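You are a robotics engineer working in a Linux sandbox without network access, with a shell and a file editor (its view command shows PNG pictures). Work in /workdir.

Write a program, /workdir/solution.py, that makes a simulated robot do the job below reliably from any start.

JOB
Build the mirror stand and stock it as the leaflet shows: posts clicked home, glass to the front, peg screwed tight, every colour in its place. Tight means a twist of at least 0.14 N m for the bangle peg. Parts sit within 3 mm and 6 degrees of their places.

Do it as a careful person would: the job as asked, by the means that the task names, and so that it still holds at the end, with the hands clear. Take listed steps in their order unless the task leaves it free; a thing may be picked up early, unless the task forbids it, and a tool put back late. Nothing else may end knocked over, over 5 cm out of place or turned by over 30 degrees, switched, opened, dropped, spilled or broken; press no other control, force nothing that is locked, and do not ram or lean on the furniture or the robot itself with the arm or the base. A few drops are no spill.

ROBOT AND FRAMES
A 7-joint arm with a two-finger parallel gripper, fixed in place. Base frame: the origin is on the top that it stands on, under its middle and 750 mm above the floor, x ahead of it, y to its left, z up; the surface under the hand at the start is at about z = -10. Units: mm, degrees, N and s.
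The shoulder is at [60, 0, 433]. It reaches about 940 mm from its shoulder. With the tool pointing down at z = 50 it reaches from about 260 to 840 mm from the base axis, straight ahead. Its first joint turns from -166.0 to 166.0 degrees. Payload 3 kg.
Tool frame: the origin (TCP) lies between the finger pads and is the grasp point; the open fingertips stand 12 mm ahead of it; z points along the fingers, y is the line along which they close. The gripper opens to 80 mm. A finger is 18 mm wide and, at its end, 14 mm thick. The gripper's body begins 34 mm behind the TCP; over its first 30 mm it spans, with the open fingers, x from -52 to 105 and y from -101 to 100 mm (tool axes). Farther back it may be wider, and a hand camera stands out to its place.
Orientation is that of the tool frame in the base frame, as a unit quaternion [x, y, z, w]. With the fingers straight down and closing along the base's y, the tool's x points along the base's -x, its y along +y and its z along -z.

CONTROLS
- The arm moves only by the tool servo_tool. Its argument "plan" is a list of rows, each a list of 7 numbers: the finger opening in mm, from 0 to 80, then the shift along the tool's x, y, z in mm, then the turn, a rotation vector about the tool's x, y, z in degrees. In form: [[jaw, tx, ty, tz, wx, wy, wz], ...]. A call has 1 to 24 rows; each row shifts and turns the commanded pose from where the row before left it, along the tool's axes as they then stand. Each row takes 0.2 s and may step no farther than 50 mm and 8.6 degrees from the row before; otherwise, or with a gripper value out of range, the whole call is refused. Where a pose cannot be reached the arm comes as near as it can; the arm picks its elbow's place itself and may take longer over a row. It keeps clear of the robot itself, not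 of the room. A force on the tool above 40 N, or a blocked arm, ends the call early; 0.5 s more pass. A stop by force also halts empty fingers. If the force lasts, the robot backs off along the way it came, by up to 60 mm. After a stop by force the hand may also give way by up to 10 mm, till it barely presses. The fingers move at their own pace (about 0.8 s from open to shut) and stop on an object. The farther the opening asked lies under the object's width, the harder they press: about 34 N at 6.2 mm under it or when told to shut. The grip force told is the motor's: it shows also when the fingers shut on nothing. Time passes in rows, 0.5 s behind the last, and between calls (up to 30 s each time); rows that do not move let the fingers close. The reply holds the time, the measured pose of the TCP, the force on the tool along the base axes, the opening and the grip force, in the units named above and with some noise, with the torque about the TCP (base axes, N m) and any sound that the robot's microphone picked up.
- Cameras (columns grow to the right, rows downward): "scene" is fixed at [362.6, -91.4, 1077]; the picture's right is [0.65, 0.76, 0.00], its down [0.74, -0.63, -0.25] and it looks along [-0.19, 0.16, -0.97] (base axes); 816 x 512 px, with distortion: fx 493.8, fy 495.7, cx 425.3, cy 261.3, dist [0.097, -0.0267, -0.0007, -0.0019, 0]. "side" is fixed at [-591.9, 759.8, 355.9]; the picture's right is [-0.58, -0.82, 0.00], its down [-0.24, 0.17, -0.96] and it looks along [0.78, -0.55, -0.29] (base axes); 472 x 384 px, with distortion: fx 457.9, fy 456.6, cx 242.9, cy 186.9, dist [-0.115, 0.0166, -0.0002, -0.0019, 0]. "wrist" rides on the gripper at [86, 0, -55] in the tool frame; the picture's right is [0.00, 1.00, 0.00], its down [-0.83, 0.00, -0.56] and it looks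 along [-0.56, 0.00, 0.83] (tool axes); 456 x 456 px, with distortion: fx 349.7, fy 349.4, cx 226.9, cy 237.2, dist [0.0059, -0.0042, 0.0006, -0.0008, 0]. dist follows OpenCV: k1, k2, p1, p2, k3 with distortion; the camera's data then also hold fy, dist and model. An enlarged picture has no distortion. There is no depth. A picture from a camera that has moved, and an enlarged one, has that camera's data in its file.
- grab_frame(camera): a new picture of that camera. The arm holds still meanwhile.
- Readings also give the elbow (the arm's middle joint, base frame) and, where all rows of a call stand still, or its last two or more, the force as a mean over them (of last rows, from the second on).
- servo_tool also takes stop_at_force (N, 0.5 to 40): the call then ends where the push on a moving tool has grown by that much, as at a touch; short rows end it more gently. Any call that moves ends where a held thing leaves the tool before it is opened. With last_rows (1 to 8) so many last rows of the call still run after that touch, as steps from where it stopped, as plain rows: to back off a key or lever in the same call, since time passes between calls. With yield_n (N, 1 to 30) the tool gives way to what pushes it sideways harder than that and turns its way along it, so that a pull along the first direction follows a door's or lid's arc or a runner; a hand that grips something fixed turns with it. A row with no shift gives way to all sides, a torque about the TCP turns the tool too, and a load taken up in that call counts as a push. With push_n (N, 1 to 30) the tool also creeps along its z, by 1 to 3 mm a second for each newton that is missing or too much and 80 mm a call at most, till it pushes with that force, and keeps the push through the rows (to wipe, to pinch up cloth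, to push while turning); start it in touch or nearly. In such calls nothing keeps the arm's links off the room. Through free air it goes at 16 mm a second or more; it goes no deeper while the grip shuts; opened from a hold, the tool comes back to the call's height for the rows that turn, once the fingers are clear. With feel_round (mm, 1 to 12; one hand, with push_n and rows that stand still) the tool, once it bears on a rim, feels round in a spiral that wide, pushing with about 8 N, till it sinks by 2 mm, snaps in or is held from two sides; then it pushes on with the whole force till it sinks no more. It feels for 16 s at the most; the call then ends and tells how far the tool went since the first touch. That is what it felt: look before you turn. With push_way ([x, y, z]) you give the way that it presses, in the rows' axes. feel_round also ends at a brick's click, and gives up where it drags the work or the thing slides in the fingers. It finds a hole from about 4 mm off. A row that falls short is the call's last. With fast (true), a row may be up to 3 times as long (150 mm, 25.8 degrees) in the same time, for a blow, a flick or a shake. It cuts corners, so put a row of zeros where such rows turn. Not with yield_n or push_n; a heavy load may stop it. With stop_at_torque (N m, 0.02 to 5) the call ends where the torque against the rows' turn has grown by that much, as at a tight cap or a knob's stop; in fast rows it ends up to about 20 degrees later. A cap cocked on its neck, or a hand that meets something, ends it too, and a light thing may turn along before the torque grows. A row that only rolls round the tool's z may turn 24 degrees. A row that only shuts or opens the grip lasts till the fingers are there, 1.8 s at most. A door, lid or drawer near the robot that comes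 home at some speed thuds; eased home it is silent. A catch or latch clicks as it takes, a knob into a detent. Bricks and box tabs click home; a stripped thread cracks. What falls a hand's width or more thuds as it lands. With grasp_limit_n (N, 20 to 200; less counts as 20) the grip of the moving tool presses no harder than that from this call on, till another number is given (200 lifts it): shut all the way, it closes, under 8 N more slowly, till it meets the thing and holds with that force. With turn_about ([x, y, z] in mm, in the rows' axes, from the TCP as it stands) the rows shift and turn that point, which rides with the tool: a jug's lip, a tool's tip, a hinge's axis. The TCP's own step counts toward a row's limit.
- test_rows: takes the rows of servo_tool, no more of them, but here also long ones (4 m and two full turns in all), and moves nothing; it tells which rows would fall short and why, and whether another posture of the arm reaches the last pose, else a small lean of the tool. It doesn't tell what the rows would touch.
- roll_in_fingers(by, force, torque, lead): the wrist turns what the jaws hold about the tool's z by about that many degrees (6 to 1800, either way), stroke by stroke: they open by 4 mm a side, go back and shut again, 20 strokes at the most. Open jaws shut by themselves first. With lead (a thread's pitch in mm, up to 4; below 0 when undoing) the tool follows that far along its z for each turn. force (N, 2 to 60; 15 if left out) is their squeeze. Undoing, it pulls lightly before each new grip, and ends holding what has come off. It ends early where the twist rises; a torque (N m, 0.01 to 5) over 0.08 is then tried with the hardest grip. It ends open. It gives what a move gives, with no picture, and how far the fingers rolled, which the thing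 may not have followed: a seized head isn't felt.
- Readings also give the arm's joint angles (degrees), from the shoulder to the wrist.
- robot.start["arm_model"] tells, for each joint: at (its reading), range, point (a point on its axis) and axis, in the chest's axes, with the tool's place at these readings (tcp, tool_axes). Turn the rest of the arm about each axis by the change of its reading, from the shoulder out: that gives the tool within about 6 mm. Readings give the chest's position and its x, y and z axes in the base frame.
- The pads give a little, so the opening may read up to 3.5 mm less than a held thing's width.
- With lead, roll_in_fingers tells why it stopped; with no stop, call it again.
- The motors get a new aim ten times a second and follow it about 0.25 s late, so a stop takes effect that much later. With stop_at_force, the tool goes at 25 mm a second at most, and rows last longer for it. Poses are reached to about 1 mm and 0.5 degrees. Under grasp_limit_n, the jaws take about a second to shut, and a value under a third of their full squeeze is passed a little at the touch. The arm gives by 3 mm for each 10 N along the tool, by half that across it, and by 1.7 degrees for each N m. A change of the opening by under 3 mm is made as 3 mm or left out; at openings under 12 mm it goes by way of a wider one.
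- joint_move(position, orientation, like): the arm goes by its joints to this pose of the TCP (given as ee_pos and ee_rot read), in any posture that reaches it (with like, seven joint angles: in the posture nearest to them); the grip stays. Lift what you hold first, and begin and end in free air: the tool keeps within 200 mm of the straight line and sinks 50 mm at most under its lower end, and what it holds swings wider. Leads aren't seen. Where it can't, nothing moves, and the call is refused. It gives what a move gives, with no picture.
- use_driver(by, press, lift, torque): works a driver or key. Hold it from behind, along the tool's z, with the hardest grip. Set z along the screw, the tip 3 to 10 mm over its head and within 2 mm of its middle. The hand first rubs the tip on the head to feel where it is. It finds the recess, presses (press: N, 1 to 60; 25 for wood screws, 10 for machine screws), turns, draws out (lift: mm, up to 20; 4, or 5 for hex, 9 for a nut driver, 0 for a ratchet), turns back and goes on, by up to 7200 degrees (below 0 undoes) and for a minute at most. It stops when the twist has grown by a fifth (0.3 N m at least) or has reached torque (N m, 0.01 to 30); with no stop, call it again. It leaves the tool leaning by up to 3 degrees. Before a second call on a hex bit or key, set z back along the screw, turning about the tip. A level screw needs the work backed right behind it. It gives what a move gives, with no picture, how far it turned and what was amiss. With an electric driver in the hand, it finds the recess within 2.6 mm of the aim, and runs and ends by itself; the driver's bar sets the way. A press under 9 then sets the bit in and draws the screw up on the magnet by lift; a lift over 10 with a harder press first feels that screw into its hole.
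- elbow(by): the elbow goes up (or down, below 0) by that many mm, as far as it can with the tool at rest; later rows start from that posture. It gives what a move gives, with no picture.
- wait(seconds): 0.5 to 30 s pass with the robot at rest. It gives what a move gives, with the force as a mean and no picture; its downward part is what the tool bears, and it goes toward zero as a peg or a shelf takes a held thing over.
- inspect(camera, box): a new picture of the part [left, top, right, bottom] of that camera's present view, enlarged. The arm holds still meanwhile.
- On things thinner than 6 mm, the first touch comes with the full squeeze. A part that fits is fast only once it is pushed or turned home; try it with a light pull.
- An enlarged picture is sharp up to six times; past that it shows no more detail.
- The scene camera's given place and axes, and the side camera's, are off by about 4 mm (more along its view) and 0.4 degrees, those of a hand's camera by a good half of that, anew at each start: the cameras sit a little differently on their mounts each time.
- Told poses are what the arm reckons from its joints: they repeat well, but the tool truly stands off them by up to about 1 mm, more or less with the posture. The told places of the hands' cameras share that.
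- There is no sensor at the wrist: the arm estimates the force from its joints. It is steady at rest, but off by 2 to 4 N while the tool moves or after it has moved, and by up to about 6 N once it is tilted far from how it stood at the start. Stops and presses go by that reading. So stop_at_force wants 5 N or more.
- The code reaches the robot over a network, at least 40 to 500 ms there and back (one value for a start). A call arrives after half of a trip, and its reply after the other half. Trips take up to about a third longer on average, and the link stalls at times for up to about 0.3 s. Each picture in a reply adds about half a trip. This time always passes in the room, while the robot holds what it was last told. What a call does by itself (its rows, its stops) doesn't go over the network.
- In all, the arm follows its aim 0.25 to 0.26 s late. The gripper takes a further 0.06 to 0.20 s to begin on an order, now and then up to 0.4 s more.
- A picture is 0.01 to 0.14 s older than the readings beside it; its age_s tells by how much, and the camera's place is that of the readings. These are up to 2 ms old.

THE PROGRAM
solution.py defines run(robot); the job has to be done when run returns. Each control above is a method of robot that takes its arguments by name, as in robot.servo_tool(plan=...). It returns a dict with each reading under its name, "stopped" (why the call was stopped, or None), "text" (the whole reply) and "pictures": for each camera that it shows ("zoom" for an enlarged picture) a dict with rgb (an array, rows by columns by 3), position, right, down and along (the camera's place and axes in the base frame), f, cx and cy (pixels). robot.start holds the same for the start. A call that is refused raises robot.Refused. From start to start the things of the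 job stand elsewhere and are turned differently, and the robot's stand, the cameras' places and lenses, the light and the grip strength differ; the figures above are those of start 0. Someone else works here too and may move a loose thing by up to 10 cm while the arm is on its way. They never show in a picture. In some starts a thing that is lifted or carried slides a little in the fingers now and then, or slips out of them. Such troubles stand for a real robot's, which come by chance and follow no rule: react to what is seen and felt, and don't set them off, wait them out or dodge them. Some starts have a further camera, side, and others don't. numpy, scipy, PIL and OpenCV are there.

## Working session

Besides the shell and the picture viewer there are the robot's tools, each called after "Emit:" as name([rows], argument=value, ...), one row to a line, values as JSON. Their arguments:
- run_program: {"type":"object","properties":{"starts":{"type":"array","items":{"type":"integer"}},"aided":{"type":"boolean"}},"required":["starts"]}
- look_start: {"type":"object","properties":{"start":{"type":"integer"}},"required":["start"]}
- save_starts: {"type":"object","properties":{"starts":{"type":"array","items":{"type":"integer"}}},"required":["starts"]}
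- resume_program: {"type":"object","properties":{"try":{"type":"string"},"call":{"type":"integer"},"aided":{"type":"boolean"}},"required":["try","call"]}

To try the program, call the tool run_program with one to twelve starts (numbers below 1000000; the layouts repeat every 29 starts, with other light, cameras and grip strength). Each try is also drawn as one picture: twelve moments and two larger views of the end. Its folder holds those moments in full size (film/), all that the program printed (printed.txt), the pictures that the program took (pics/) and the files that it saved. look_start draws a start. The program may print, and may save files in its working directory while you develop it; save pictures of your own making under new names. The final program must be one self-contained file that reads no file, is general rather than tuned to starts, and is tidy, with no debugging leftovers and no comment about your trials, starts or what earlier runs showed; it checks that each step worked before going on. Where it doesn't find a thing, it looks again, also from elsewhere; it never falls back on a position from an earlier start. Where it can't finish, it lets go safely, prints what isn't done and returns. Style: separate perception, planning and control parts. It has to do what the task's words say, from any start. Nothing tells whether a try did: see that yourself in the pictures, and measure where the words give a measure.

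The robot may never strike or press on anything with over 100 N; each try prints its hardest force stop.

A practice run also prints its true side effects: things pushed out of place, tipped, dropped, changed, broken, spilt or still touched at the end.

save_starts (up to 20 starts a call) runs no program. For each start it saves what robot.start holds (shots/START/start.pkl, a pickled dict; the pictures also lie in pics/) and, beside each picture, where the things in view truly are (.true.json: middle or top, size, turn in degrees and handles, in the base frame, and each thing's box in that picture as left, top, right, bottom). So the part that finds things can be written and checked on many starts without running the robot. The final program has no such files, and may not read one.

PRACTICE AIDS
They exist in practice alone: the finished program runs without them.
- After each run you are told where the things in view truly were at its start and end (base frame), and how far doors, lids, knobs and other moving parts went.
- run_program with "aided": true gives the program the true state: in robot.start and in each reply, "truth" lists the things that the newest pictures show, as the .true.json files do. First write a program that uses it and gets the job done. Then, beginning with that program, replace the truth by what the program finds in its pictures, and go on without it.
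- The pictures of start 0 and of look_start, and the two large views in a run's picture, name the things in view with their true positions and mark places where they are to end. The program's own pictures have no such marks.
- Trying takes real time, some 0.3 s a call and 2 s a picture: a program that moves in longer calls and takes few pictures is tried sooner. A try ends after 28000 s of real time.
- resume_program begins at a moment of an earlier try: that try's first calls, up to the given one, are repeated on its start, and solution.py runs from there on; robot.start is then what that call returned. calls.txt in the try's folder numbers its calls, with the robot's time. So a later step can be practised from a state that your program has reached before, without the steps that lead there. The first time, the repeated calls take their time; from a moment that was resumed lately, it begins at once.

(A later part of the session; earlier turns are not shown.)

```bash
cd /workdir/dev; wc parts/*.py; cat parts/20_kit.py
```

```text
   269   1405  10247 parts/10_geom.py
   478   3447  24883 parts/20_kit.py
   392   2475  19516 parts/30_view.py
    49    295   2592 parts/32_layout.py
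   132    848   7021 parts/34_finder.py
   124    966   6688 parts/50_plan.py
   341   2402  17651 parts/52_plan2.py
   115    802   6151 parts/54_slide.py
   138    631   5979 parts/60_control.py
   222   1206  11078 parts/62_eyes.py
   250   1312  12303 parts/64_hand.py
   114    471   4763 parts/70_job.py
  2624  16260 128872 total


# ============================================================== the kit's shapes


# Each colour is a stretch in the plane of log(red / green) and log(green / blue), as against
# white: its two ends and its width, then its least and greatest log brightness.
COLOURS = {
    "red": ((0.7, 0.22), (1.6, -0.2), 0.17, -3, 1), "pink": ((0.45, -0.02), (0.52, -0.22), 0.075, -0.9, 1),
    "orange": ((0.53, 0.55), (0.62, 0.95), 0.065, -1.2, 1), "purple": ((0.32, -0.3), (0.52, -0.85), 0.09, -3, -0.2),
    "teal": ((-0.2, 0.1), (-1.0, -0.03), 0.1, -3, 1), "yellow": ((0.2, 0.58), (0.22, 1.4), 0.06, -3, 1),
    "gold": ((0.33, 0.55), (0.45, 1.35), 0.08, -3, 1), "walnut": ((0.27, 0.18), (0.42, 0.45), 0.045, -3, -0.35),
    "bristle": ((0.2, 0.1), (0.28, 0.18), 0.04, -1.4, -0.15), "bamboo": ((0.2, 0.31), (0.26, 0.41), 0.04, -1.6, 0.1),
    "cream": ((0.055, 0.085), (0.12, 0.17), 0.03, -1.1, 1), "white": ((0.0, 0.0), (0.07, 0.06), 0.04, -0.7, 1),
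    "black": ((0.02, -0.03), (0.1, 0.07), 0.07, -5, -0.7)}
OWN = "own"  # stands for the colour that a part's name gives
CREAM = {np.inf: "cream"}


class Shape:
    """What is known of a rigid thing: its edges, the boxes that it fills and its colours."""

    def __init__(self, edges, boxes=Boxes(), profile=None):
        self.edges, self.boxes = edges, boxes
        self.profile = None if profile is None else np.array(profile, float)
        self.heart, self.spots, self.bands, self.band_axis = edges.points.mean(0), np.zeros((0, 3)), {}, 2

    def painted(self, heart, bands, axis=2, spots=None):
        """The shape with colours that each reach up to a level along an axis; the plainest shows round its heart."""
        if spots is None:
            corners = self.boxes.corners()
            spots = np.random.default_rng(0).uniform(corners.min(0), corners.max(0), (900, 3))
            spots[::3] = heart + 9 * np.random.default_rng(0).uniform(-1, 1, (300, 3))
            spots = spots[self.boxes.grown(-2.3).distance(spots) == 0][:60]
        self.heart, self.spots, self.bands, self.band_axis = np.array(heart, float), np.array(spots, float), bands, axis
        return self

    def colours_at(self, points, own):
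        names = np.array([own if name == OWN else name for name in self.bands.values()])
        return names[np.searchsorted(list(self.bands), points[:, self.band_axis])]

    def visible(self, eye):
        """The edge samples that an eye, given in the shape's frame, can see."""
        rows = self.edges.facing(eye)
        if self.profile is None:
            return rows[~self.boxes.grown(-1.0).hide(rows[:, :3], eye)]
        ray = rows[:, None, :3] + unit(eye - rows[:, None, :3]) * np.arange(2.0, 120, 3)[:, None]
        radius = np.interp(ray[..., 2], self.profile[:, 1], self.profile[:, 0], 0, 0)
        return rows[~(norm(ray[..., :2]) < radius - 0.4).any(1)]

    @classmethod
    def turned(cls, profile, drums, step=3.0, soft=()):
        boxes = sum((Boxes.drum(*drum) for drum in drums), Boxes())
        return cls(Edges.lathe(profile, step, soft), boxes, profile)


# The board's frame lies in the middle of its top: x to the right, y to the back.
BOARD_HALF, BOARD_THICKNESS = (170, 75), 21.0
MORTISES = ((-88, 55), (88, 55))
STUD = (125, -25)
STUD_HEIGHT, STUD_COLLAR, STUD_PITCH, STUD_TURNS = 13.0, 1.5, 1.15, 3
HOLDER_POCKET = (-135, -22)
RACK_POCKET = (-32, -35)
WELLS = {"teal nail polish": (62, -48), "yellow nail polish": (62, 0)}
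POCKET_DEPTH = 11.0
SOCKETS = {"red lipstick": -49.5, "pink lipstick": -16.5, "orange lipstick": 16.5, "purple lipstick": 49.5}
SOCKET_DEPTH = 24.0
BRUSH_HOLES = {"black powder brush": 20, "white blusher brush": -20}
BRUSH_HOLE_DEPTH = 41.0
TENON, POST_TOP, PIN_TOP = 12.0, 138.0, 148.0
CHAMFER = 0.7

# A tray's frame lies in the middle of its floor, turned about like the board's.
TRAY_HALF = (115, 135)
TRAY_FLOOR, TRAY_RIM = 6.0, 4.0
POST_STANDS = ((0, -5), (-60, -5))
MIRROR_STAND = (0, 95)
RAIL_STAND = (0, -90, 8)
BRUSH_STANDS = {"black powder brush": (-75, 90), "white blusher brush": (-20, 90)}
POST_STAND_HEIGHT, MIRROR_STAND_HEIGHT, BRUSH_STAND_HEIGHT = 24.0, 32.0, 32.0

# The leaflet's frame lies in the middle of its lower edge, z up along the sheet.
LEAFLET_PLACE = pose(0, 160, -BOARD_THICKNESS) @ turn(x=-30)  # about, in the board's frame
LEAFLET_SIZE = (420, 302)
LEAFLET_PANEL = (57, 194.5, 18.4, 78.4)  # the brown picture of the board from above


def board_shape():
    edges = Edges.rectangle(170, 75, 0, trim=14, step=6)
    holes = Edges.rectangle(68.3, 18.35, 0, hole=True).at(pose(*RACK_POCKET))
    holes += Edges.rectangle(18.35, 40.3, 0, hole=True).at(pose(*HOLDER_POCKET))
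    for xy in MORTISES:
        holes += Edges.rectangle(6.15, 9.15, 0, hole=True, step=1.5).at(pose(*xy))
    for xy in WELLS.values():
        holes += Edges.circle(14.3, 0, step=2.5).at(pose(*xy))
    boxes = Boxes.spans((-170, 170, -75, 75, -BOARD_THICKNESS, 0)) + Boxes.drum(4, 0, STUD_HEIGHT, *STUD)
    return Shape(edges + holes.at(pose(z=-CHAMFER)), boxes)


def tray_shape(fittings):
    x, y = TRAY_HALF
    edges = Edges.rectangle(x, y, TRAY_RIM, trim=14, step=6) + Edges.rectangle(x, y, -TRAY_FLOOR, -UP, trim=14, step=6)
    spans = [(-x, x, -y, y, -TRAY_FLOOR, 0)]
    for s in (-1, 1):
        spans += [(s * x, s * (x - 4.5), -y + 4, y - 4, 0, TRAY_RIM), (-x + 4, x - 4, s * y, s * (y - 4.5), 0, TRAY_RIM)]
    spans += [(cx - hx, cx + hx, cy - hy, cy + hy, 0, h) for cx, cy, hx, hy, h in fittings]
    spots = [(a * (x - 4), b * (y - 4), 0) for a in np.linspace(-1, 1, 7) for b in np.linspace(-1, 1, 7)]
    return Shape(edges.outline(), Boxes.spans(*spans)).painted((0, 0, 0), {np.inf: "bamboo"}, spots=spots)


def leaflet_shape():
    w, h = LEAFLET_SIZE[0] / 2, LEAFLET_SIZE[1]
    front, edges = (0, -1, 0), Edges()
    for (x0, x1, z0, z1), step in (((-w, w, 5, h), 30), (LEAFLET_PANEL, 4)):
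        corners = [(x0, 0, z0), (x1, 0, z0), (x1, 0, z1), (x0, 0, z1), (x0, 0, z0)]
        edges = sum((Edges.line(a, b, front, front, step, trim=5) for a, b in zip(corners, corners[1:])), edges)
    spots = [(x, 0, z) for x in range(62, 191, 16) for z in (22, 62, 72, 108)]
    shape = Shape(edges, Boxes.spans((-w, w, 0, 6, 0, h), (-w + 30, w - 30, 0, 130, 0, h - 60)))
    return shape.painted((126, 0, 65), {80: "walnut", np.inf: "white"}, spots=spots)


def post_shape():
    edges = Edges.lathe([(3.35, POST_TOP - 2), (3.35, PIN_TOP - 3.5), (2.05, PIN_TOP - 0.2)], 1.5, soft=(1,))
    edges += Edges.block(6, 9, 0, TENON - 1).rounded(0.8)
    boxes = Boxes.spans((-5.5, 5.5, -8.5, 8.5, 0, POST_TOP - 2), (-3.5, 3.5, -3.5, 3.5, POST_TOP - 4, PIN_TOP))
    for s in (-1, 1):
        edges += Edges.block(10.8, 3.7, TENON - 0.6, POST_TOP - 1.3, 2.5).rounded(1.7).at(pose(y=s * 7.25))
        boxes += Boxes.spans((-11, 11, s * 3.4, s * 11, TENON, POST_TOP))
    return Shape(edges, boxes).painted((0, 0, 74), {POST_TOP + 0.5: "walnut", np.inf: "gold"})


def block_shape(hx, hy, h, rounding, step, extra=Edges()):
    return Shape(Edges.block(hx, hy, 0, h, step).rounded(rounding) + extra, Boxes.spans((-hx, hx, -hy, hy, 0, h)))


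def copies(edges, places):
    return sum((edges.at(pose(*xy)) for xy in places), Edges())


def rack_shape():
    sockets = copies(Edges.rectangle(9.8, 9.8, 28 - CHAMFER, hole=True), [(x, 0) for x in SOCKETS.values()])
    shape = block_shape(68, 18, 28, 1.5, 4, sockets)
    walls = [(x - 6.7, x + 6.7) for x in (-33, 0, 33)] + [(-68, -59.3), (59.3, 68)]
    shape.boxes = Boxes.spans((-68, 68, 9.8, 18, 0, 28), (-68, 68, -18, -9.8, 0, 28), *[(*x, -18, 18, 0, 28) for x in walls])
    return shape.painted((0, 0, 24), CREAM)


def bangle_shape():
    edges = Edges.circle(27, 16, step=2.5) + Edges.circle(30, 16, n2=(1, 0), step=2.5).rounded(1.4)
    boxes = Boxes([pose(yaw=a) @ pose(28, 0, 8) for a in range(0, 360, 30)], [(2, 8, 8)] * 12)
    return Shape(edges, boxes)


def brush_shape(head):
    profile = [(5.1, 0), (6.6, 71), (7, 89), (head - 0.2, 111), (0.8 * head, 120.3)]
    drums = [(6.7, 0, 91), ((7 + head) / 2, 91, 102), (head - 1, 102, 117), (0.8 * head, 117, 122)]
    return Shape.turned(profile, drums, 2.5, soft=(3,)).painted((0, 0, 109), {71: OWN, 89: "gold", np.inf: "bristle"})


def peg_shape():
    shape = Shape.turned([(20, 0), (20, 40), (17, 48), (10, 52)], [(20, 0, 47), (14, 47, 52)], soft=(1, 2, 3))
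    shape.edges += Edges.circle(5, 0, (0, -1), (0, -1), 2)
    return shape.painted((0, 0, 26), CREAM)


def holder_shape():
    holes = copies(Edges.circle(6.9, 45 - CHAMFER, step=1.5), [(0, y) for y in BRUSH_HOLES.values()])
    return block_shape(18, 40, 45, 1.5, 3, holes).painted((0, 0, 30), CREAM)


def rail_shape():
    holes = copies(Edges.circle(3.7, 12, step=1.2), [(x, 0) for x, _ in MORTISES])
    return block_shape(102, 11, 12, 1.2, 5, holes).painted((0, 0, 6), {np.inf: "walnut"})


def mirror_shape():
    return block_shape(82, 3, 124, 0.5, 4).painted((0, 0, 62), {-2.9: "glass", np.inf: "cream"}, axis=1)


def lipstick_shape():
    shape = block_shape(9.5, 9.5, 72, 1.5, 2.5, Edges.rectangle(9.4, 9.4, 24, step=2.5, trim=2))
    return shape.painted((0, 0, 64), {24: "gold", np.inf: OWN})


def polish_shape():
    shape = Shape.turned([(13.9, 0), (13.9, 29), (8.1, 36), (7.1, 66)], [(14, 0, 33), (7.5, 33, 66)], 2.5)
    return shape.painted((0, 0, 22), {36: OWN, np.inf: "white"})


def finger_marks():
    """The edges of the open fingers' pads, in the tool's frame."""
    x, tip, heel, side = 8.8, 9.55, -5.4, (1, 0, 0)
    edges = Edges()
    for s in (-1, 1):
        for a, b in (((x, 41, tip), (x, 49, tip)), ((x, 41, heel), (x, 47, heel)), ((-x, 41, heel), (-x, 47, heel)),
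                     ((x, 49.15, 9), (x, 49.15, -5)), ((-7, 48.2, heel), (6, 48.2, heel))):
            edges += Edges.line(np.multiply(a, (1, s, 1)), np.multiply(b, (1, s, 1)), side, side, 0.4, trim=0.5)
    return Shape(edges)


BOARD = board_shape()
PARTS_TRAY = tray_shape([(*xy, 15, 15, POST_STAND_HEIGHT) for xy in POST_STANDS]
                        + [(x, MIRROR_STAND[1], 9, 12, MIRROR_STAND_HEIGHT) for x in (-55, 55)]
                        + [(x, RAIL_STAND[1], 5, 25, RAIL_STAND[2]) for x in (-50, 50)])
STOCK_TRAY = tray_shape([(*xy, 11, 11, BRUSH_STAND_HEIGHT) for xy in BRUSH_STANDS.values()])
LEAFLET = leaflet_shape()
FINGER_MARKS = finger_marks()
ROOM = Boxes.spans((-1500, 1500, -1500, 500, -100, 0), (-1500, 1500, 370, 500, 0, 1500))  # table and wall behind the board

# The robot's stand and trunk in the base frame, and its hand in the tool's frame.
STAND = Boxes.spans((-196, 147, -130, 215, 70, 100)) + Boxes.drum(118, -20, 70) + Boxes.drum(28, 100, 1300, -159, 175)
TRUNK = Boxes.spans((-95, 105, -92, 92, 100, 118)) + Boxes.drum(70, 100, 240, 60, 0) + Boxes.drum(58, 240, 500, 60, 0)
CAMERA = pose(84.9, -0.8, -54.4) @ turn(y=-34.21) @ pose(yaw=90)  # the wrist camera as told, in the tool's frame
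PALM = (Boxes.spans((-14, 14, -101, 100, -40, -34), (-20, 20, -102, 101, -60, -38), (-24, 24, -104, 102, -100, -60),
                    (-53, -24, -15, 15, -100, -50), (-32, 32, -105, 92, -135, -98), (72, 106, -15, 15, -80, -47))
        + Boxes.drum(45, -165, -98) + Boxes([pose(55, 0, -83) @ turn(y=-24)], [(36, 5, 6)]))


def finger_boxes(opening, closed=None):
    """The fingers at an opening, or all that they sweep from there to a narrower one."""
    inner, outer = (opening if closed is None else closed) / 2, opening / 2
    spans = []
    for s in (-1, 1):
        spans += [(-6.5, 6.5, s * inner, s * (outer + 14), 9, 12), (-8.8, 8.8, s * inner, s * (outer + 14), -7, 9.5),
                  (-10, 10, s * (inner + 8), s * (outer + 21), -18, -7),
                  (-11, 11, s * (inner + 8), s * (outer + 28), -34, -18)]
    return Boxes.spans(*spans)


DOWN = np.diag([-1.0, 1.0, -1.0, 1.0])
PAD_MIDDLE = 3.0  # the pads' two grooves cross this far ahead of the TCP


class Grasp:
    """A way to hold a thing: the tool's pose in the thing's frame, the width there and a cost."""

    def __init__(self, T, width, cost=0.0):
        self.T, self.width, self.cost, self.family = T, width, cost, None
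        self.lean = angle_between(T[:3, 2], -UP)


def grasps(points, yaws, leans, width, roll=0):
    """Grasps with the hand at each yaw and leaning either way, at points (toward the camera, across, height, cost)."""
    return [Grasp(pose(yaw=yaw) @ pose(-p[0], *p[1:3]) @ turn(x=roll) @ DOWN @ turn(y=lean) @ pose(z=-PAD_MIDDLE),
                  width, p[3] + abs(lean) / 30)
            for p in points for yaw in yaws for lean in {s * a for a in leans for s in (1, -1)}]


class Kind:
    """A sort of loose part.  Its frame lies in the middle of its foot as it stands in place.

    It looks the same after a turn by symmetry (0: round), comes to rest in one of the attitudes
    on a level top, and sits as deep as stand in its holder on the tray.
    """

    def __init__(self, shape, height, symmetry, attitudes, ways_to_hold, stand=0.0):
        self.shape, self.height, self.stand = shape, height, stand
        self.attitudes = [raised(A, -shape.edges.at(A).points[:, 2].min(initial=0)) for A in attitudes]
        clear = box_clearance(PALM, [grasp.T for grasp in ways_to_hold], shape.boxes) > 1.5
        self.grasps = list(itertools.compress(ways_to_hold, clear))
        self.round = symmetry == 0
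        self.turns = range(0, 360, symmetry or 15)
        self.middle = np.array([0, 0, height / 2])
        spins = np.array([pose(yaw=a) for a in self.turns])
        for grasp in self.grasps:  # grasps that the symmetry makes alike share a family
            grasp.family = min(T.tobytes() for T in np.rint(100 * spins @ grasp.T + 0.01).astype(int))

    def aligned(self, T, like):
        """Of the poses that look the same as T, the one nearest to another."""
        D = inv(T) @ like
        yaw = np.degrees(np.arctan2(D[1, 0] - D[0, 1], D[0, 0] + D[1, 1]))
        return T @ pose(yaw=yaw if self.round else yaw - wrap(yaw, self.turns.step))

    def misfit(self, T, wanted):
        """How far a part's middle is from where it is wanted, and by what angle it is off."""
        middle = pose(*self.middle)
        return apart(T @ middle, self.aligned(wanted, T) @ middle)


UPRIGHT, ON_SIDE, ON_BACK = pose(), turn(y=90), turn(x=90)
HALVES, CROSSWISE, QUARTERS, ALL_ROUND = (0, 180), (90, 270), (0, 90, 180, 270), range(0, 360, 15)
LEANS = (0, 7, 14, 22, 30, 40, 50)

POST = Kind(post_shape(), PIN_TOP, 180, (ON_SIDE, ON_BACK), grasps([(0, 0, 122, 0)], HALVES, LEANS, 22)
            + grasps([(0, 0, 122, 3)], CROSSWISE, LEANS, 22), POST_STAND_HEIGHT)
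MIRROR = Kind(mirror_shape(), 124, 360, (),
              grasps([(x, 0, z, abs(x - 15) / 10 + (z - 102) / 30) for x in (0, -15, 15, 30) for z in (102, 113)],
                     HALVES, (0, 10, 20, 25, 30, 35), 6), MIRROR_STAND_HEIGHT)
RAIL = Kind(rail_shape(), 12, 180, (UPRIGHT, ON_BACK),
            grasps([(x, 0, z, abs(x - 25) / 15 + (z - 6) / 10) for x in (0, -25, 25, -70, 70) for z in (6, 10.5)],
                   HALVES, LEANS + (56,), 22))
PEG = Kind(peg_shape(), 52, 0, (UPRIGHT, ON_SIDE), grasps([(0, 0, 30, 0)], ALL_ROUND, (0, 35, 40, 45, 50), 39)
           + grasps([(0, 0, 24, -2)], ALL_ROUND, (70, 90, 110), 39)
           + sum((grasps([(0, 0, 26, 3)], ALL_ROUND, (0,), 52, roll) for roll in (-90, 90)), []))
HOLDER = Kind(holder_shape(), 45, 180, (UPRIGHT, ON_SIDE, ON_BACK),
              grasps([(x, 0, z, abs(x) / 15 + (z - 36) / 10) for x in (0, -15, 15, -30, 30) for z in (36, 44)],
                     CROSSWISE, LEANS + (60,), 36))
RACK = Kind(rack_shape(), 28, 180, (UPRIGHT, ON_BACK),
            grasps([(x, 0, z, abs(x) / 20 + (z - 22) / 10) for x in (0, -20, 20, -40, 40, -58, 58) for z in (22, 28)],
                   HALVES, LEANS, 36)
            + [grasp for x, wall in ((0, 13.4), (-33, 13.4), (33, 13.4), (-63.65, 8.7), (63.65, 8.7))
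               for z, leans in ((22, (0,)), (28, (0, 5)), (30.5, (0, 8, 14)))
               for grasp in grasps([(0, x, z, abs(x) / 20 + (z - 22) / 3)], CROSSWISE, leans, wall)])
LIPSTICK = Kind(lipstick_shape(), 72, 90, (UPRIGHT, ON_SIDE),
                grasps([(0, 0, 62, 0), (0, 0, 68, 0.3)], QUARTERS, LEANS, 19))
POLISH = Kind(polish_shape(), 66, 0, (UPRIGHT, ON_SIDE),
              grasps([(0, 0, 57, 0)], ALL_ROUND, (0, 45), 14) + grasps([(0, 0, 57, 2)], ALL_ROUND, (11, 20, 32), 14))
BANGLE = Kind(bangle_shape(), 16, 0, (UPRIGHT,), grasps([(0, 0, 12, 0), (0, 0, 15, 0.4)], ALL_ROUND, (0, 15, 30, 45), 60))
BY_HANDLE = (grasps([(0, 0, z, abs(z - 75) / 30) for z in (80, 65, 50)], ALL_ROUND, (45,), 13)
             + grasps([(0, 0, z, abs(z - 75) / 30 - 2) for z in range(10, 81, 7)], ALL_ROUND, (90,), 13)
             + grasps([(0, 0, z, abs(z - 75) / 30) for z in (12, 40, 70)], ALL_ROUND, (110, 130), 13))
POWDER_BRUSH = Kind(brush_shape(16), 123, 0, (turn(y=84.5),),
                    grasps([(0, 0, 111, 0)], ALL_ROUND, (0, 60, 90), 30) + BY_HANDLE, BRUSH_STAND_HEIGHT)
BLUSHER_BRUSH = Kind(brush_shape(11), 123, 0, (turn(y=87),),
                     grasps([(0, 0, 111, 0)], ALL_ROUND, (0, 60, 90), 20) + BY_HANDLE, BRUSH_STAND_HEIGHT)

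for way in MIRROR.grasps:  # the camera should see past the mirror's end, down to its lower corner
    way.cost += 4 * (abs((way.T @ CAMERA)[0, 3]) < 90)
for way in POST.grasps + LIPSTICK.grasps + POLISH.grasps + POWDER_BRUSH.grasps + BLUSHER_BRUSH.grasps:
    way.cost += 4 * ramp(norm((way.T @ CAMERA)[:2, 3]), 55, 20)  # and it should see slim things from their side

KINDS = {"first post": POST, "second post": POST, "mirror": MIRROR, "top rail": RAIL, "bangle peg": PEG,
         "brush holder": HOLDER, "lipstick rack": RACK, **dict.fromkeys(SOCKETS, LIPSTICK),
         **dict.fromkeys(WELLS, POLISH), "bangle": BANGLE,
         "black powder brush": POWDER_BRUSH, "white blusher brush": BLUSHER_BRUSH}


class Seat:
    """A place for a part: its pose there, how far above it starts to enter, and how far it may be left to sink."""

    def __init__(self, T, entry=0.0, sink=0.0, press=8.0, threaded=False):
        self.T, self.entry, self.sink, self.press, self.threaded = T, entry, sink, press, threaded
        self.final = False

    def on(self, board):
        seat = copy.copy(self)
        seat.T, seat.final = board @ self.T, True
        return seat


SEATS = {  # in the board's frame
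    "first post": Seat(pose(*MORTISES[1], 0.5 - TENON), TENON, press=30),
    "second post": Seat(pose(*MORTISES[0], 0.5 - TENON), TENON, press=30),
    "mirror": Seat(pose(0, 55, 0.5), POST_TOP - TENON, press=12),
    "top rail": Seat(pose(0, 55, POST_TOP - TENON), PIN_TOP - POST_TOP, press=20),
    "bangle peg": Seat(pose(*STUD, STUD_COLLAR), STUD_HEIGHT - STUD_COLLAR, threaded=True),
    "brush holder": Seat(pose(*HOLDER_POCKET, -POCKET_DEPTH), POCKET_DEPTH, 6),
    "lipstick rack": Seat(pose(*RACK_POCKET, -POCKET_DEPTH), POCKET_DEPTH, 9),
    **{name: Seat(pose(*RACK_POCKET) @ pose(x, 0, 28 - POCKET_DEPTH - SOCKET_DEPTH), SOCKET_DEPTH, 17)
       for name, x in SOCKETS.items()},
    **{name: Seat(pose(*xy, -POCKET_DEPTH), POCKET_DEPTH, 6) for name, xy in WELLS.items()},
    "bangle": Seat(pose(*STUD), 52, 12),
    **{name: Seat(pose(*HOLDER_POCKET) @ pose(0, y, 45 - POCKET_DEPTH - BRUSH_HOLE_DEPTH), BRUSH_HOLE_DEPTH, 26)
       for name, y in BRUSH_HOLES.items()}}
STEPS = (("first post", "second post"), ("mirror",), ("top rail",), ("bangle peg",), ("lipstick rack", "brush holder"),
         tuple(SOCKETS), ("yellow nail polish", "teal nail polish", "bangle"), tuple(BRUSH_HOLES))


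class Part:
    def __init__(self, name):
        self.name, self.kind, self.colour = name, KINDS[name], name.split()[0]
        self.T = None  # where it is, if known and not in the hand
        self.last_place = None  # round where to look for it otherwise
        self.taken = self.placed = False
        self.missed_at = []  # places where a close look did not show it

    def credit(self, T):
        """How far a sighting is to be believed."""
        return 0.75 ** sum(norm(apply(T, self.kind.middle) - place) < 25 for place in self.missed_at)

    def lose(self):
        self.last_place, self.T, self.placed = self.middle, None, False

    @property
    def middle(self):
        return apply(self.T, self.kind.middle)


class World:
    """Where everything is, as far as it has been seen."""

    def __init__(self):
        self.room = self.board = self.parts_tray = self.stock_tray = self.leaflet = None
        self.parts = {name: Part(name) for name in KINDS}
        self.mishaps = []  # tool poses at which something did not work

    @property
    def table(self):
        return self.board[2, 3] - BOARD_THICKNESS

    def seat(self, part):
        return SEATS[part.name].on(self.board)

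    def depth_in_seat(self, part, T):
        """How far a part at T has entered its seat; 0 if it is elsewhere."""
        seat = self.seat(part)
        off = apply(inv(seat.T), T[:3, 3])
        return max(0.0, seat.entry - off[2]) * (norm(off[:2]) < 4.5 and part.kind.misfit(T, seat.T)[1] < 10)

    def homes(self, part):
        """The poses that a part would have in the stands on the trays and, once it has been taken, in its seat."""
        places = {POST: POST_STANDS, RAIL: [RAIL_STAND], MIRROR: [(*MIRROR_STAND, 0, yaw) for yaw in HALVES]}
        homes = [self.parts_tray @ pose(*place) for place in places.get(part.kind, ())]
        homes += [self.stock_tray @ pose(*xy) for xy in BRUSH_STANDS.values() if part.name in BRUSH_STANDS]
        return [self.seat(part).T] * part.taken + homes

    @property
    def tops(self):
        return (self.parts_tray, TRAY_HALF), (self.stock_tray, TRAY_HALF), (self.board, BOARD_HALF)

    def floor(self, points):
        """The height of the table, tray or board under each point."""
        z = np.full(len(points), self.table)
        for T, half in self.tops:
            z[(abs(apply(inv(T), points)[:, :2]) < half).all(1)] = T[2, 3]
        return z

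    def riders(self, T):
        """A thing's pose and, for a tray or the board, the poses of the parts on it."""
        return [T] + [part.T for top, half in self.tops if top is T for part in self.parts.values()
                      if part.T is not None and (abs(apply(inv(T), part.middle)[:2]) < half).all()]

    def slide(self, T, by):
        for rider in self.riders(T):
            rider[:3, 3] += by

    @contextlib.contextmanager
    def supposing(self, T, by):
        """The world as it would be with the thing at a pose slid along."""
        self.slide(T, by)
        yield
        self.slide(T, -by)

    def mistrust(self, tool):
        """The cost of a tool pose for being like those that did not work."""
        return sum(4 * ramp(norm(np.divide(apart(tool, T), (60, 60))), 1, 0) for T in self.mishaps)

    def move_board(self, T):
        for part in self.parts.values():
            if part.placed:
                part.T = T @ inv(self.board) @ part.T
        self.board = T

    def over_table(self, points):
        """Which points lie within the spread of things that stand on the table."""
        feet = [apply(T, np.array([(x, y, 0) for x in (-1, 1) for y in (-1, 1)]) * (*TRAY_HALF, 0))
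                for T in (self.parts_tray, self.stock_tray, pose())]
        feet += [] if self.leaflet is None else [LEAFLET.boxes.at(self.leaflet).corners()[:8]]
        hull = cv2.convexHull(np.vstack(feet)[:, :2].astype(np.float32))
        return np.array([cv2.pointPolygonTest(hull, (float(x), float(y)), False) > 0 for x, y, _ in points])

    def fixtures(self):
        if self.board is None:
            return Boxes()
        if self.leaflet is None:
            leaflet = LEAFLET.boxes.grown((140, 35, 10)).at(self.board @ LEAFLET_PLACE)
        else:
            leaflet = LEAFLET.boxes.at(self.leaflet)
        return (ROOM.at(raised(self.room, self.table - self.room[2, 3])) + BOARD.boxes.at(self.board) + leaflet
                + PARTS_TRAY.boxes.at(self.parts_tray) + STOCK_TRAY.boxes.at(self.stock_tray))

    def assembly(self):
        """The shape of the board with what is fixed on it."""
        fixed = [(p.kind.shape, SEATS[p.name].T) for p in self.parts.values() if p.placed and p.kind in (POST, RACK, HOLDER)]
        return Shape(sum((shape.edges.at(T) for shape, T in fixed), BOARD.edges),
                     sum((shape.boxes.at(T) for shape, T in fixed), BOARD.boxes))

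    def loose_on_board(self):
        loose = [p for p in self.parts.values() if p.placed and p.kind not in (POST, RACK, HOLDER)]
        return sum((p.kind.shape.boxes.at(p.T) for p in loose), Boxes())

    def solids(self, *but):
        """The boxes of the parts whose places are known."""
        known = [p for p in self.parts.values() if p.T is not None and p not in but]
        return sum((p.kind.shape.boxes.at(p.T) for p in known), Boxes())

    def obstacles(self, *but):
        return self.solids(*but) + self.fixtures()
```

```bash
cd /workdir/dev; cat parts/54_slide.py parts/70_job.py
```

```text
class Slide:
    """Fingertips that press on the thing at a pose and take it along by a level shift."""

    def __init__(self, T, by, station):
        self.T, self.by, self.station = T, by, station


def tiptoes(opening):
    """The tool poses at which the fingertips stand on the origin."""
    for way in grasps([(0, 0, 0, 0)], ALL_ROUND, (0, 10, 20, 32), opening):
        corners = finger_boxes(opening).at(way.T).corners()
        yield shifted(way.T, -corners[corners[:, 2] < corners[:, 2].min() + 0.01].mean(0))


def plan_press(world, points, opening=0.0, by=np.zeros(3), fixed=Boxes()):
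    """The best station at which the fingertips stand on one of the points and can go on past fixed boxes, or None."""
    obstacles, hand = world.obstacles(), PALM + finger_boxes(opening)
    near, fixed = ((boxes + STAND).within(points.mean(0), 500) for boxes in (obstacles, fixed))
    tools = np.array([shifted(tip, point + 2 * UP) for tip in tiptoes(opening) for point in points])
    palm = np.minimum(box_clearance(PALM, tools, near, 15.0), swept_clearance(PALM, tools, by, fixed, 15.0))
    k = np.flatnonzero(palm > 5)
    k = k[np.minimum(box_clearance(hand, tools[k], near), swept_clearance(hand, tools[k], by, fixed)) > 1]
    ways = free_ways(tools[k], hand, Boxes(), near + fixed.at(pose(*-by)))
    k, ways = k[~np.isnan(ways[:, 0])], ways[~np.isnan(ways[:, 0])]
    if not len(k):
        return None
    q, cost = postures_through(tools[k], (ways * BACK, by, by + ways * BACK), obstacles)
    cost += 1.5 * ramp(palm[k], 15, 3) ** 2 + 2 * norm(tools[k, :2, 2]) + k % len(points) / 8
    best = (cost + [world.mistrust(T) for T in tools[k]]).argmin()
    if np.isinf(cost[best]):
        return None
    return Station(None, raised(tools[k[best]], -2), 0.0, opening, ways[best], q[best], cost[best])


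def sort_out(world, T):
    """The boxes that go along when the thing at a pose slides, and those that stay."""
    boxes = world.obstacles()
    with world.supposing(T, np.array([0.01, 0, 0])):
        moves = abs(world.obstacles().T - boxes.T).max((1, 2)) > 1e-3
    return boxes[moves], boxes[~moves]


def slides_freely(world, T, by):
    moving, fixed = sort_out(world, T)
    fixed, lifted = fixed + STAND, [pose(z=2.5)]
    return swept_clearance(moving, lifted, 1.1 * by, fixed)[0] > min(1, box_clearance(moving, lifted, fixed)[0] - 0.3)


def plan_slide(world, T, by, part=None):
    """How to slide a part, or else the tray or board at a pose; None if the hand cannot."""
    if part is None:
        points = apply(T, [(x, y, 0) for x in (0, 45, -45) for y in (20, 46, -44)])
    else:
        boxes, middle = part.kind.shape.boxes, part.kind.middle
        half = np.ptp(boxes.corners(), axis=0) / 2
        points = apply(T, middle + np.outer((0, 0.4, -0.4, 0.85, -0.85), half * (half == half.max())))
        points += np.outer(boxes.at(T).front(points, part.middle + 1e5 * UP), 1e5 * UP)
    station = plan_press(world, points, 0.0 if part else 56.0, by, sort_out(world, T)[1])
    return station and Slide(T, by, station)


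def plan_board_slide(world):
    """How to push the board back a little if it is too near the robot for the hand to work; else None."""
    if norm((world.board[:3, 3] - SHOULDER)[:2]) < 315 and apart(world.board, world.room)[0] < 5:
        for length, yaw in itertools.product((37, 28, 18), (0, 20, -20)):
            by = length * (world.board @ pose(yaw=yaw))[:3, 1]
            if slides_freely(world, world.board, by) and (slide := plan_slide(world, world.board, by)):
                return slide
    return None


def free_shifts(world, T, ways=tuple(pose(yaw=a)[:3, 0] for a in range(0, 360, 20))):
    """For one length after another, the shifts by which the thing at a pose has room to slide."""
    for length in (30, 45, 65, 85, 105, 130):
        yield [length * way for way in ways if slides_freely(world, T, length * way)]


def freeing_slides(world, part, gives, trays):
    """Slides, of a part or of a tray with it, after which the hand can take the part; short ones come first."""
    def cost_after(T, by):
        with world.supposing(T, by):
            safe = T is not part.T or world.over_table([part.middle])[0]
            return plan_transfer(world, part, part.T, None, gives)[0][0] if safe else np.inf

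    movers = [(tray, free_shifts(world, tray)) for tray in trays]
    if part.kind.round and part.T[2, 2] < 0.5:
        movers.append((part.T, free_shifts(world, part.T, np.outer((1, -1), unit(part.T[:3, 2] * (1, 1, 0))))))
    elif np.ptp(part.kind.shape.boxes.at(part.T).corners()[:, 2]) < 50 and not (trays and part.kind is RAIL):
        movers.append((part.T, free_shifts(world, part.T)))
    for shifts in zip(*(shifts for _, shifts in movers)):
        options = [(cost_after(T, by), T, by) for (T, _), some in zip(movers, shifts) for by in some]
        for cost, T, by in sorted(options, key=lambda option: option[0]):
            if np.isfinite(cost) and np.isfinite(cost_after(T, by - 12 * unit(by))):
                yield from filter(None, [plan_slide(world, T, by, part if T is part.T else None)])


def plan_freeing(world, part):
    """The next slide that helps the hand to get at a part; a tray may have to make way first.  None if none does."""
    gives = giving_stations(world, part, world.seat(part), part.kind.grasps)
    tray = min(world.parts_tray, world.stock_tray, key=lambda T: apart(T, part.T)[0])
    on_tray = any(T is part.T for T in world.riders(tray))
    slide = next(freeing_slides(world, part, gives, [tray] * on_tray), None) if gives else None
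    if slide or on_tray or not gives:
        return slide
    with world.supposing(tray, 2000 * UP):
        wishes = [wish.by for wish in itertools.islice(freeing_slides(world, part, gives, []), 6)]
    for by in itertools.chain.from_iterable(free_shifts(world, tray)):
        with world.supposing(tray, by - 8 * unit(by)):
            helps = (any(slides_freely(world, part.T, wish) for wish in wishes)
                     and any(freeing_slides(world, part, gives, [])))
        if helps and (slide := plan_slide(world, tray, by)):
            return slide
    return None


# ======================================================================= the job


class Job:
    def __init__(self, robot):
        self.arm, self.world = Arm(robot), World()
        self.scout = Scout(self.arm, self.world)
        self.fitter = Fitter(self.arm, self.world, self.scout)
        self.slides = []  # the poses of the things that were slid, with their shifts
        self.pressed = set()  # the parts that have been pressed home in vain since they were last taken

    def next_move(self, parts):
        """Of a step's open parts, the first that is easy to move, else the least hard."""
        plans = []
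        for part in parts:
            plans.append((*plan_move(self.world, part, self.world.seat(part)), part))
            if plans[-1][0] < DETOUR + 1:
                break
        return min(plans, key=lambda plan: plan[0])[1:]

    def free_one(self, parts):
        slide = next(filter(None, (plan_freeing(self.world, part) for part in parts)), None)
        if slide is None:
            raise Setback(f"there is no way to move the {parts[0].name}")
        log('== slide', slide.T[:3, 3], slide.by)
        self.slides.append((slide.T, self.fitter.slide(slide)))

    def work_on(self, parts):
        for part in parts:
            if self.world.depth_in_seat(part, part.T) and part.kind is PEG:
                return self.fitter.screw_home(part)
            if self.world.depth_in_seat(part, part.T) and part.kind is not BANGLE and part not in self.pressed:
                self.pressed.add(part)
                return self.fitter.press_home(part)
        take, give, seat, part = self.next_move(parts)
        if take is None:
            return self.free_one(parts)
        log('==', part.name, take.cost, give.cost, 'lean', take.grasp.lean, take.grasp.T[:3, 3], 'h', give.height, take.q, give.q)
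        self.pressed.discard(part)
        self.fitter.pick(part, take)
        return self.fitter.put(give, seat)

    def open_parts(self, names):
        return [self.world.parts[name] for name in names if not self.world.parts[name].placed]

    def advance(self, names):
        """Does the next thing that a step needs; tells whether there was nothing left."""
        self.scout.find_lost()
        parts = self.open_parts(names)
        if parts:
            mark(self)
            self.work_on(parts)
        return not parts

    def make_room(self):
        slide = plan_board_slide(self.world)
        if slide:
            self.fitter.slide(slide)
        return True

    def put_trays_back(self):
        """Slides a tray back that was slid aside; tells whether none is left that can be."""
        for tray in (self.world.parts_tray, self.world.stock_tray):
            back = -sum((by for T, by in self.slides if T is tray), np.zeros(3))
            for by in np.outer((0.95, 0.8, 0.65, 0.5), back) if norm(back) > 25 else ():
                if slides_freely(self.world, tray, by) and (slide := plan_slide(self.world, tray, by)):
                    self.slides.append((tray, self.fitter.slide(slide)))
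                    return False
        return True

    def persist(self, tries, action, *arguments):
        """Repeats an action till it tells that it is through, recovering from setbacks."""
        for _ in range(tries):
            try:
                if action(*arguments):
                    return True
            except Setback as setback:
                print("Setback:", setback)
                self.recover(setback)
        return False

    def recover(self, setback):
        """Gets the hand empty, and keeps in mind where things went wrong."""
        fitter = self.fitter
        if not fitter.has_dropped() and self.scout.target is not None and not isinstance(setback, Moved):
            self.world.mishaps.append(self.scout.target)
        if fitter.part is not None:
            fitter.set_down()

    def do(self):
        if not self.persist(3, self.scout.survey):
            raise Setback("not all things on the table could be made out")
        self.persist(2, self.make_room)
        for _ in range(3):
            for names in STEPS:
                if not self.persist(10 + 5 * len(names), self.advance, names):
                    raise Setback("a step does not work out")
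            self.persist(6, self.put_trays_back)
            self.persist(3, self.scout.inspect_work)
            if not self.open_parts(KINDS):
                return


def run(robot):
    job = Job(robot)
    try:
        job.do()
    except Setback as setback:
        print("Stopping:", setback)
        job.persist(6, job.put_trays_back)
    left = [part.name for part in job.open_parts(KINDS)]
    print("Not done: " + ", ".join(left) if left else "The mirror stand is built and stocked.")
```

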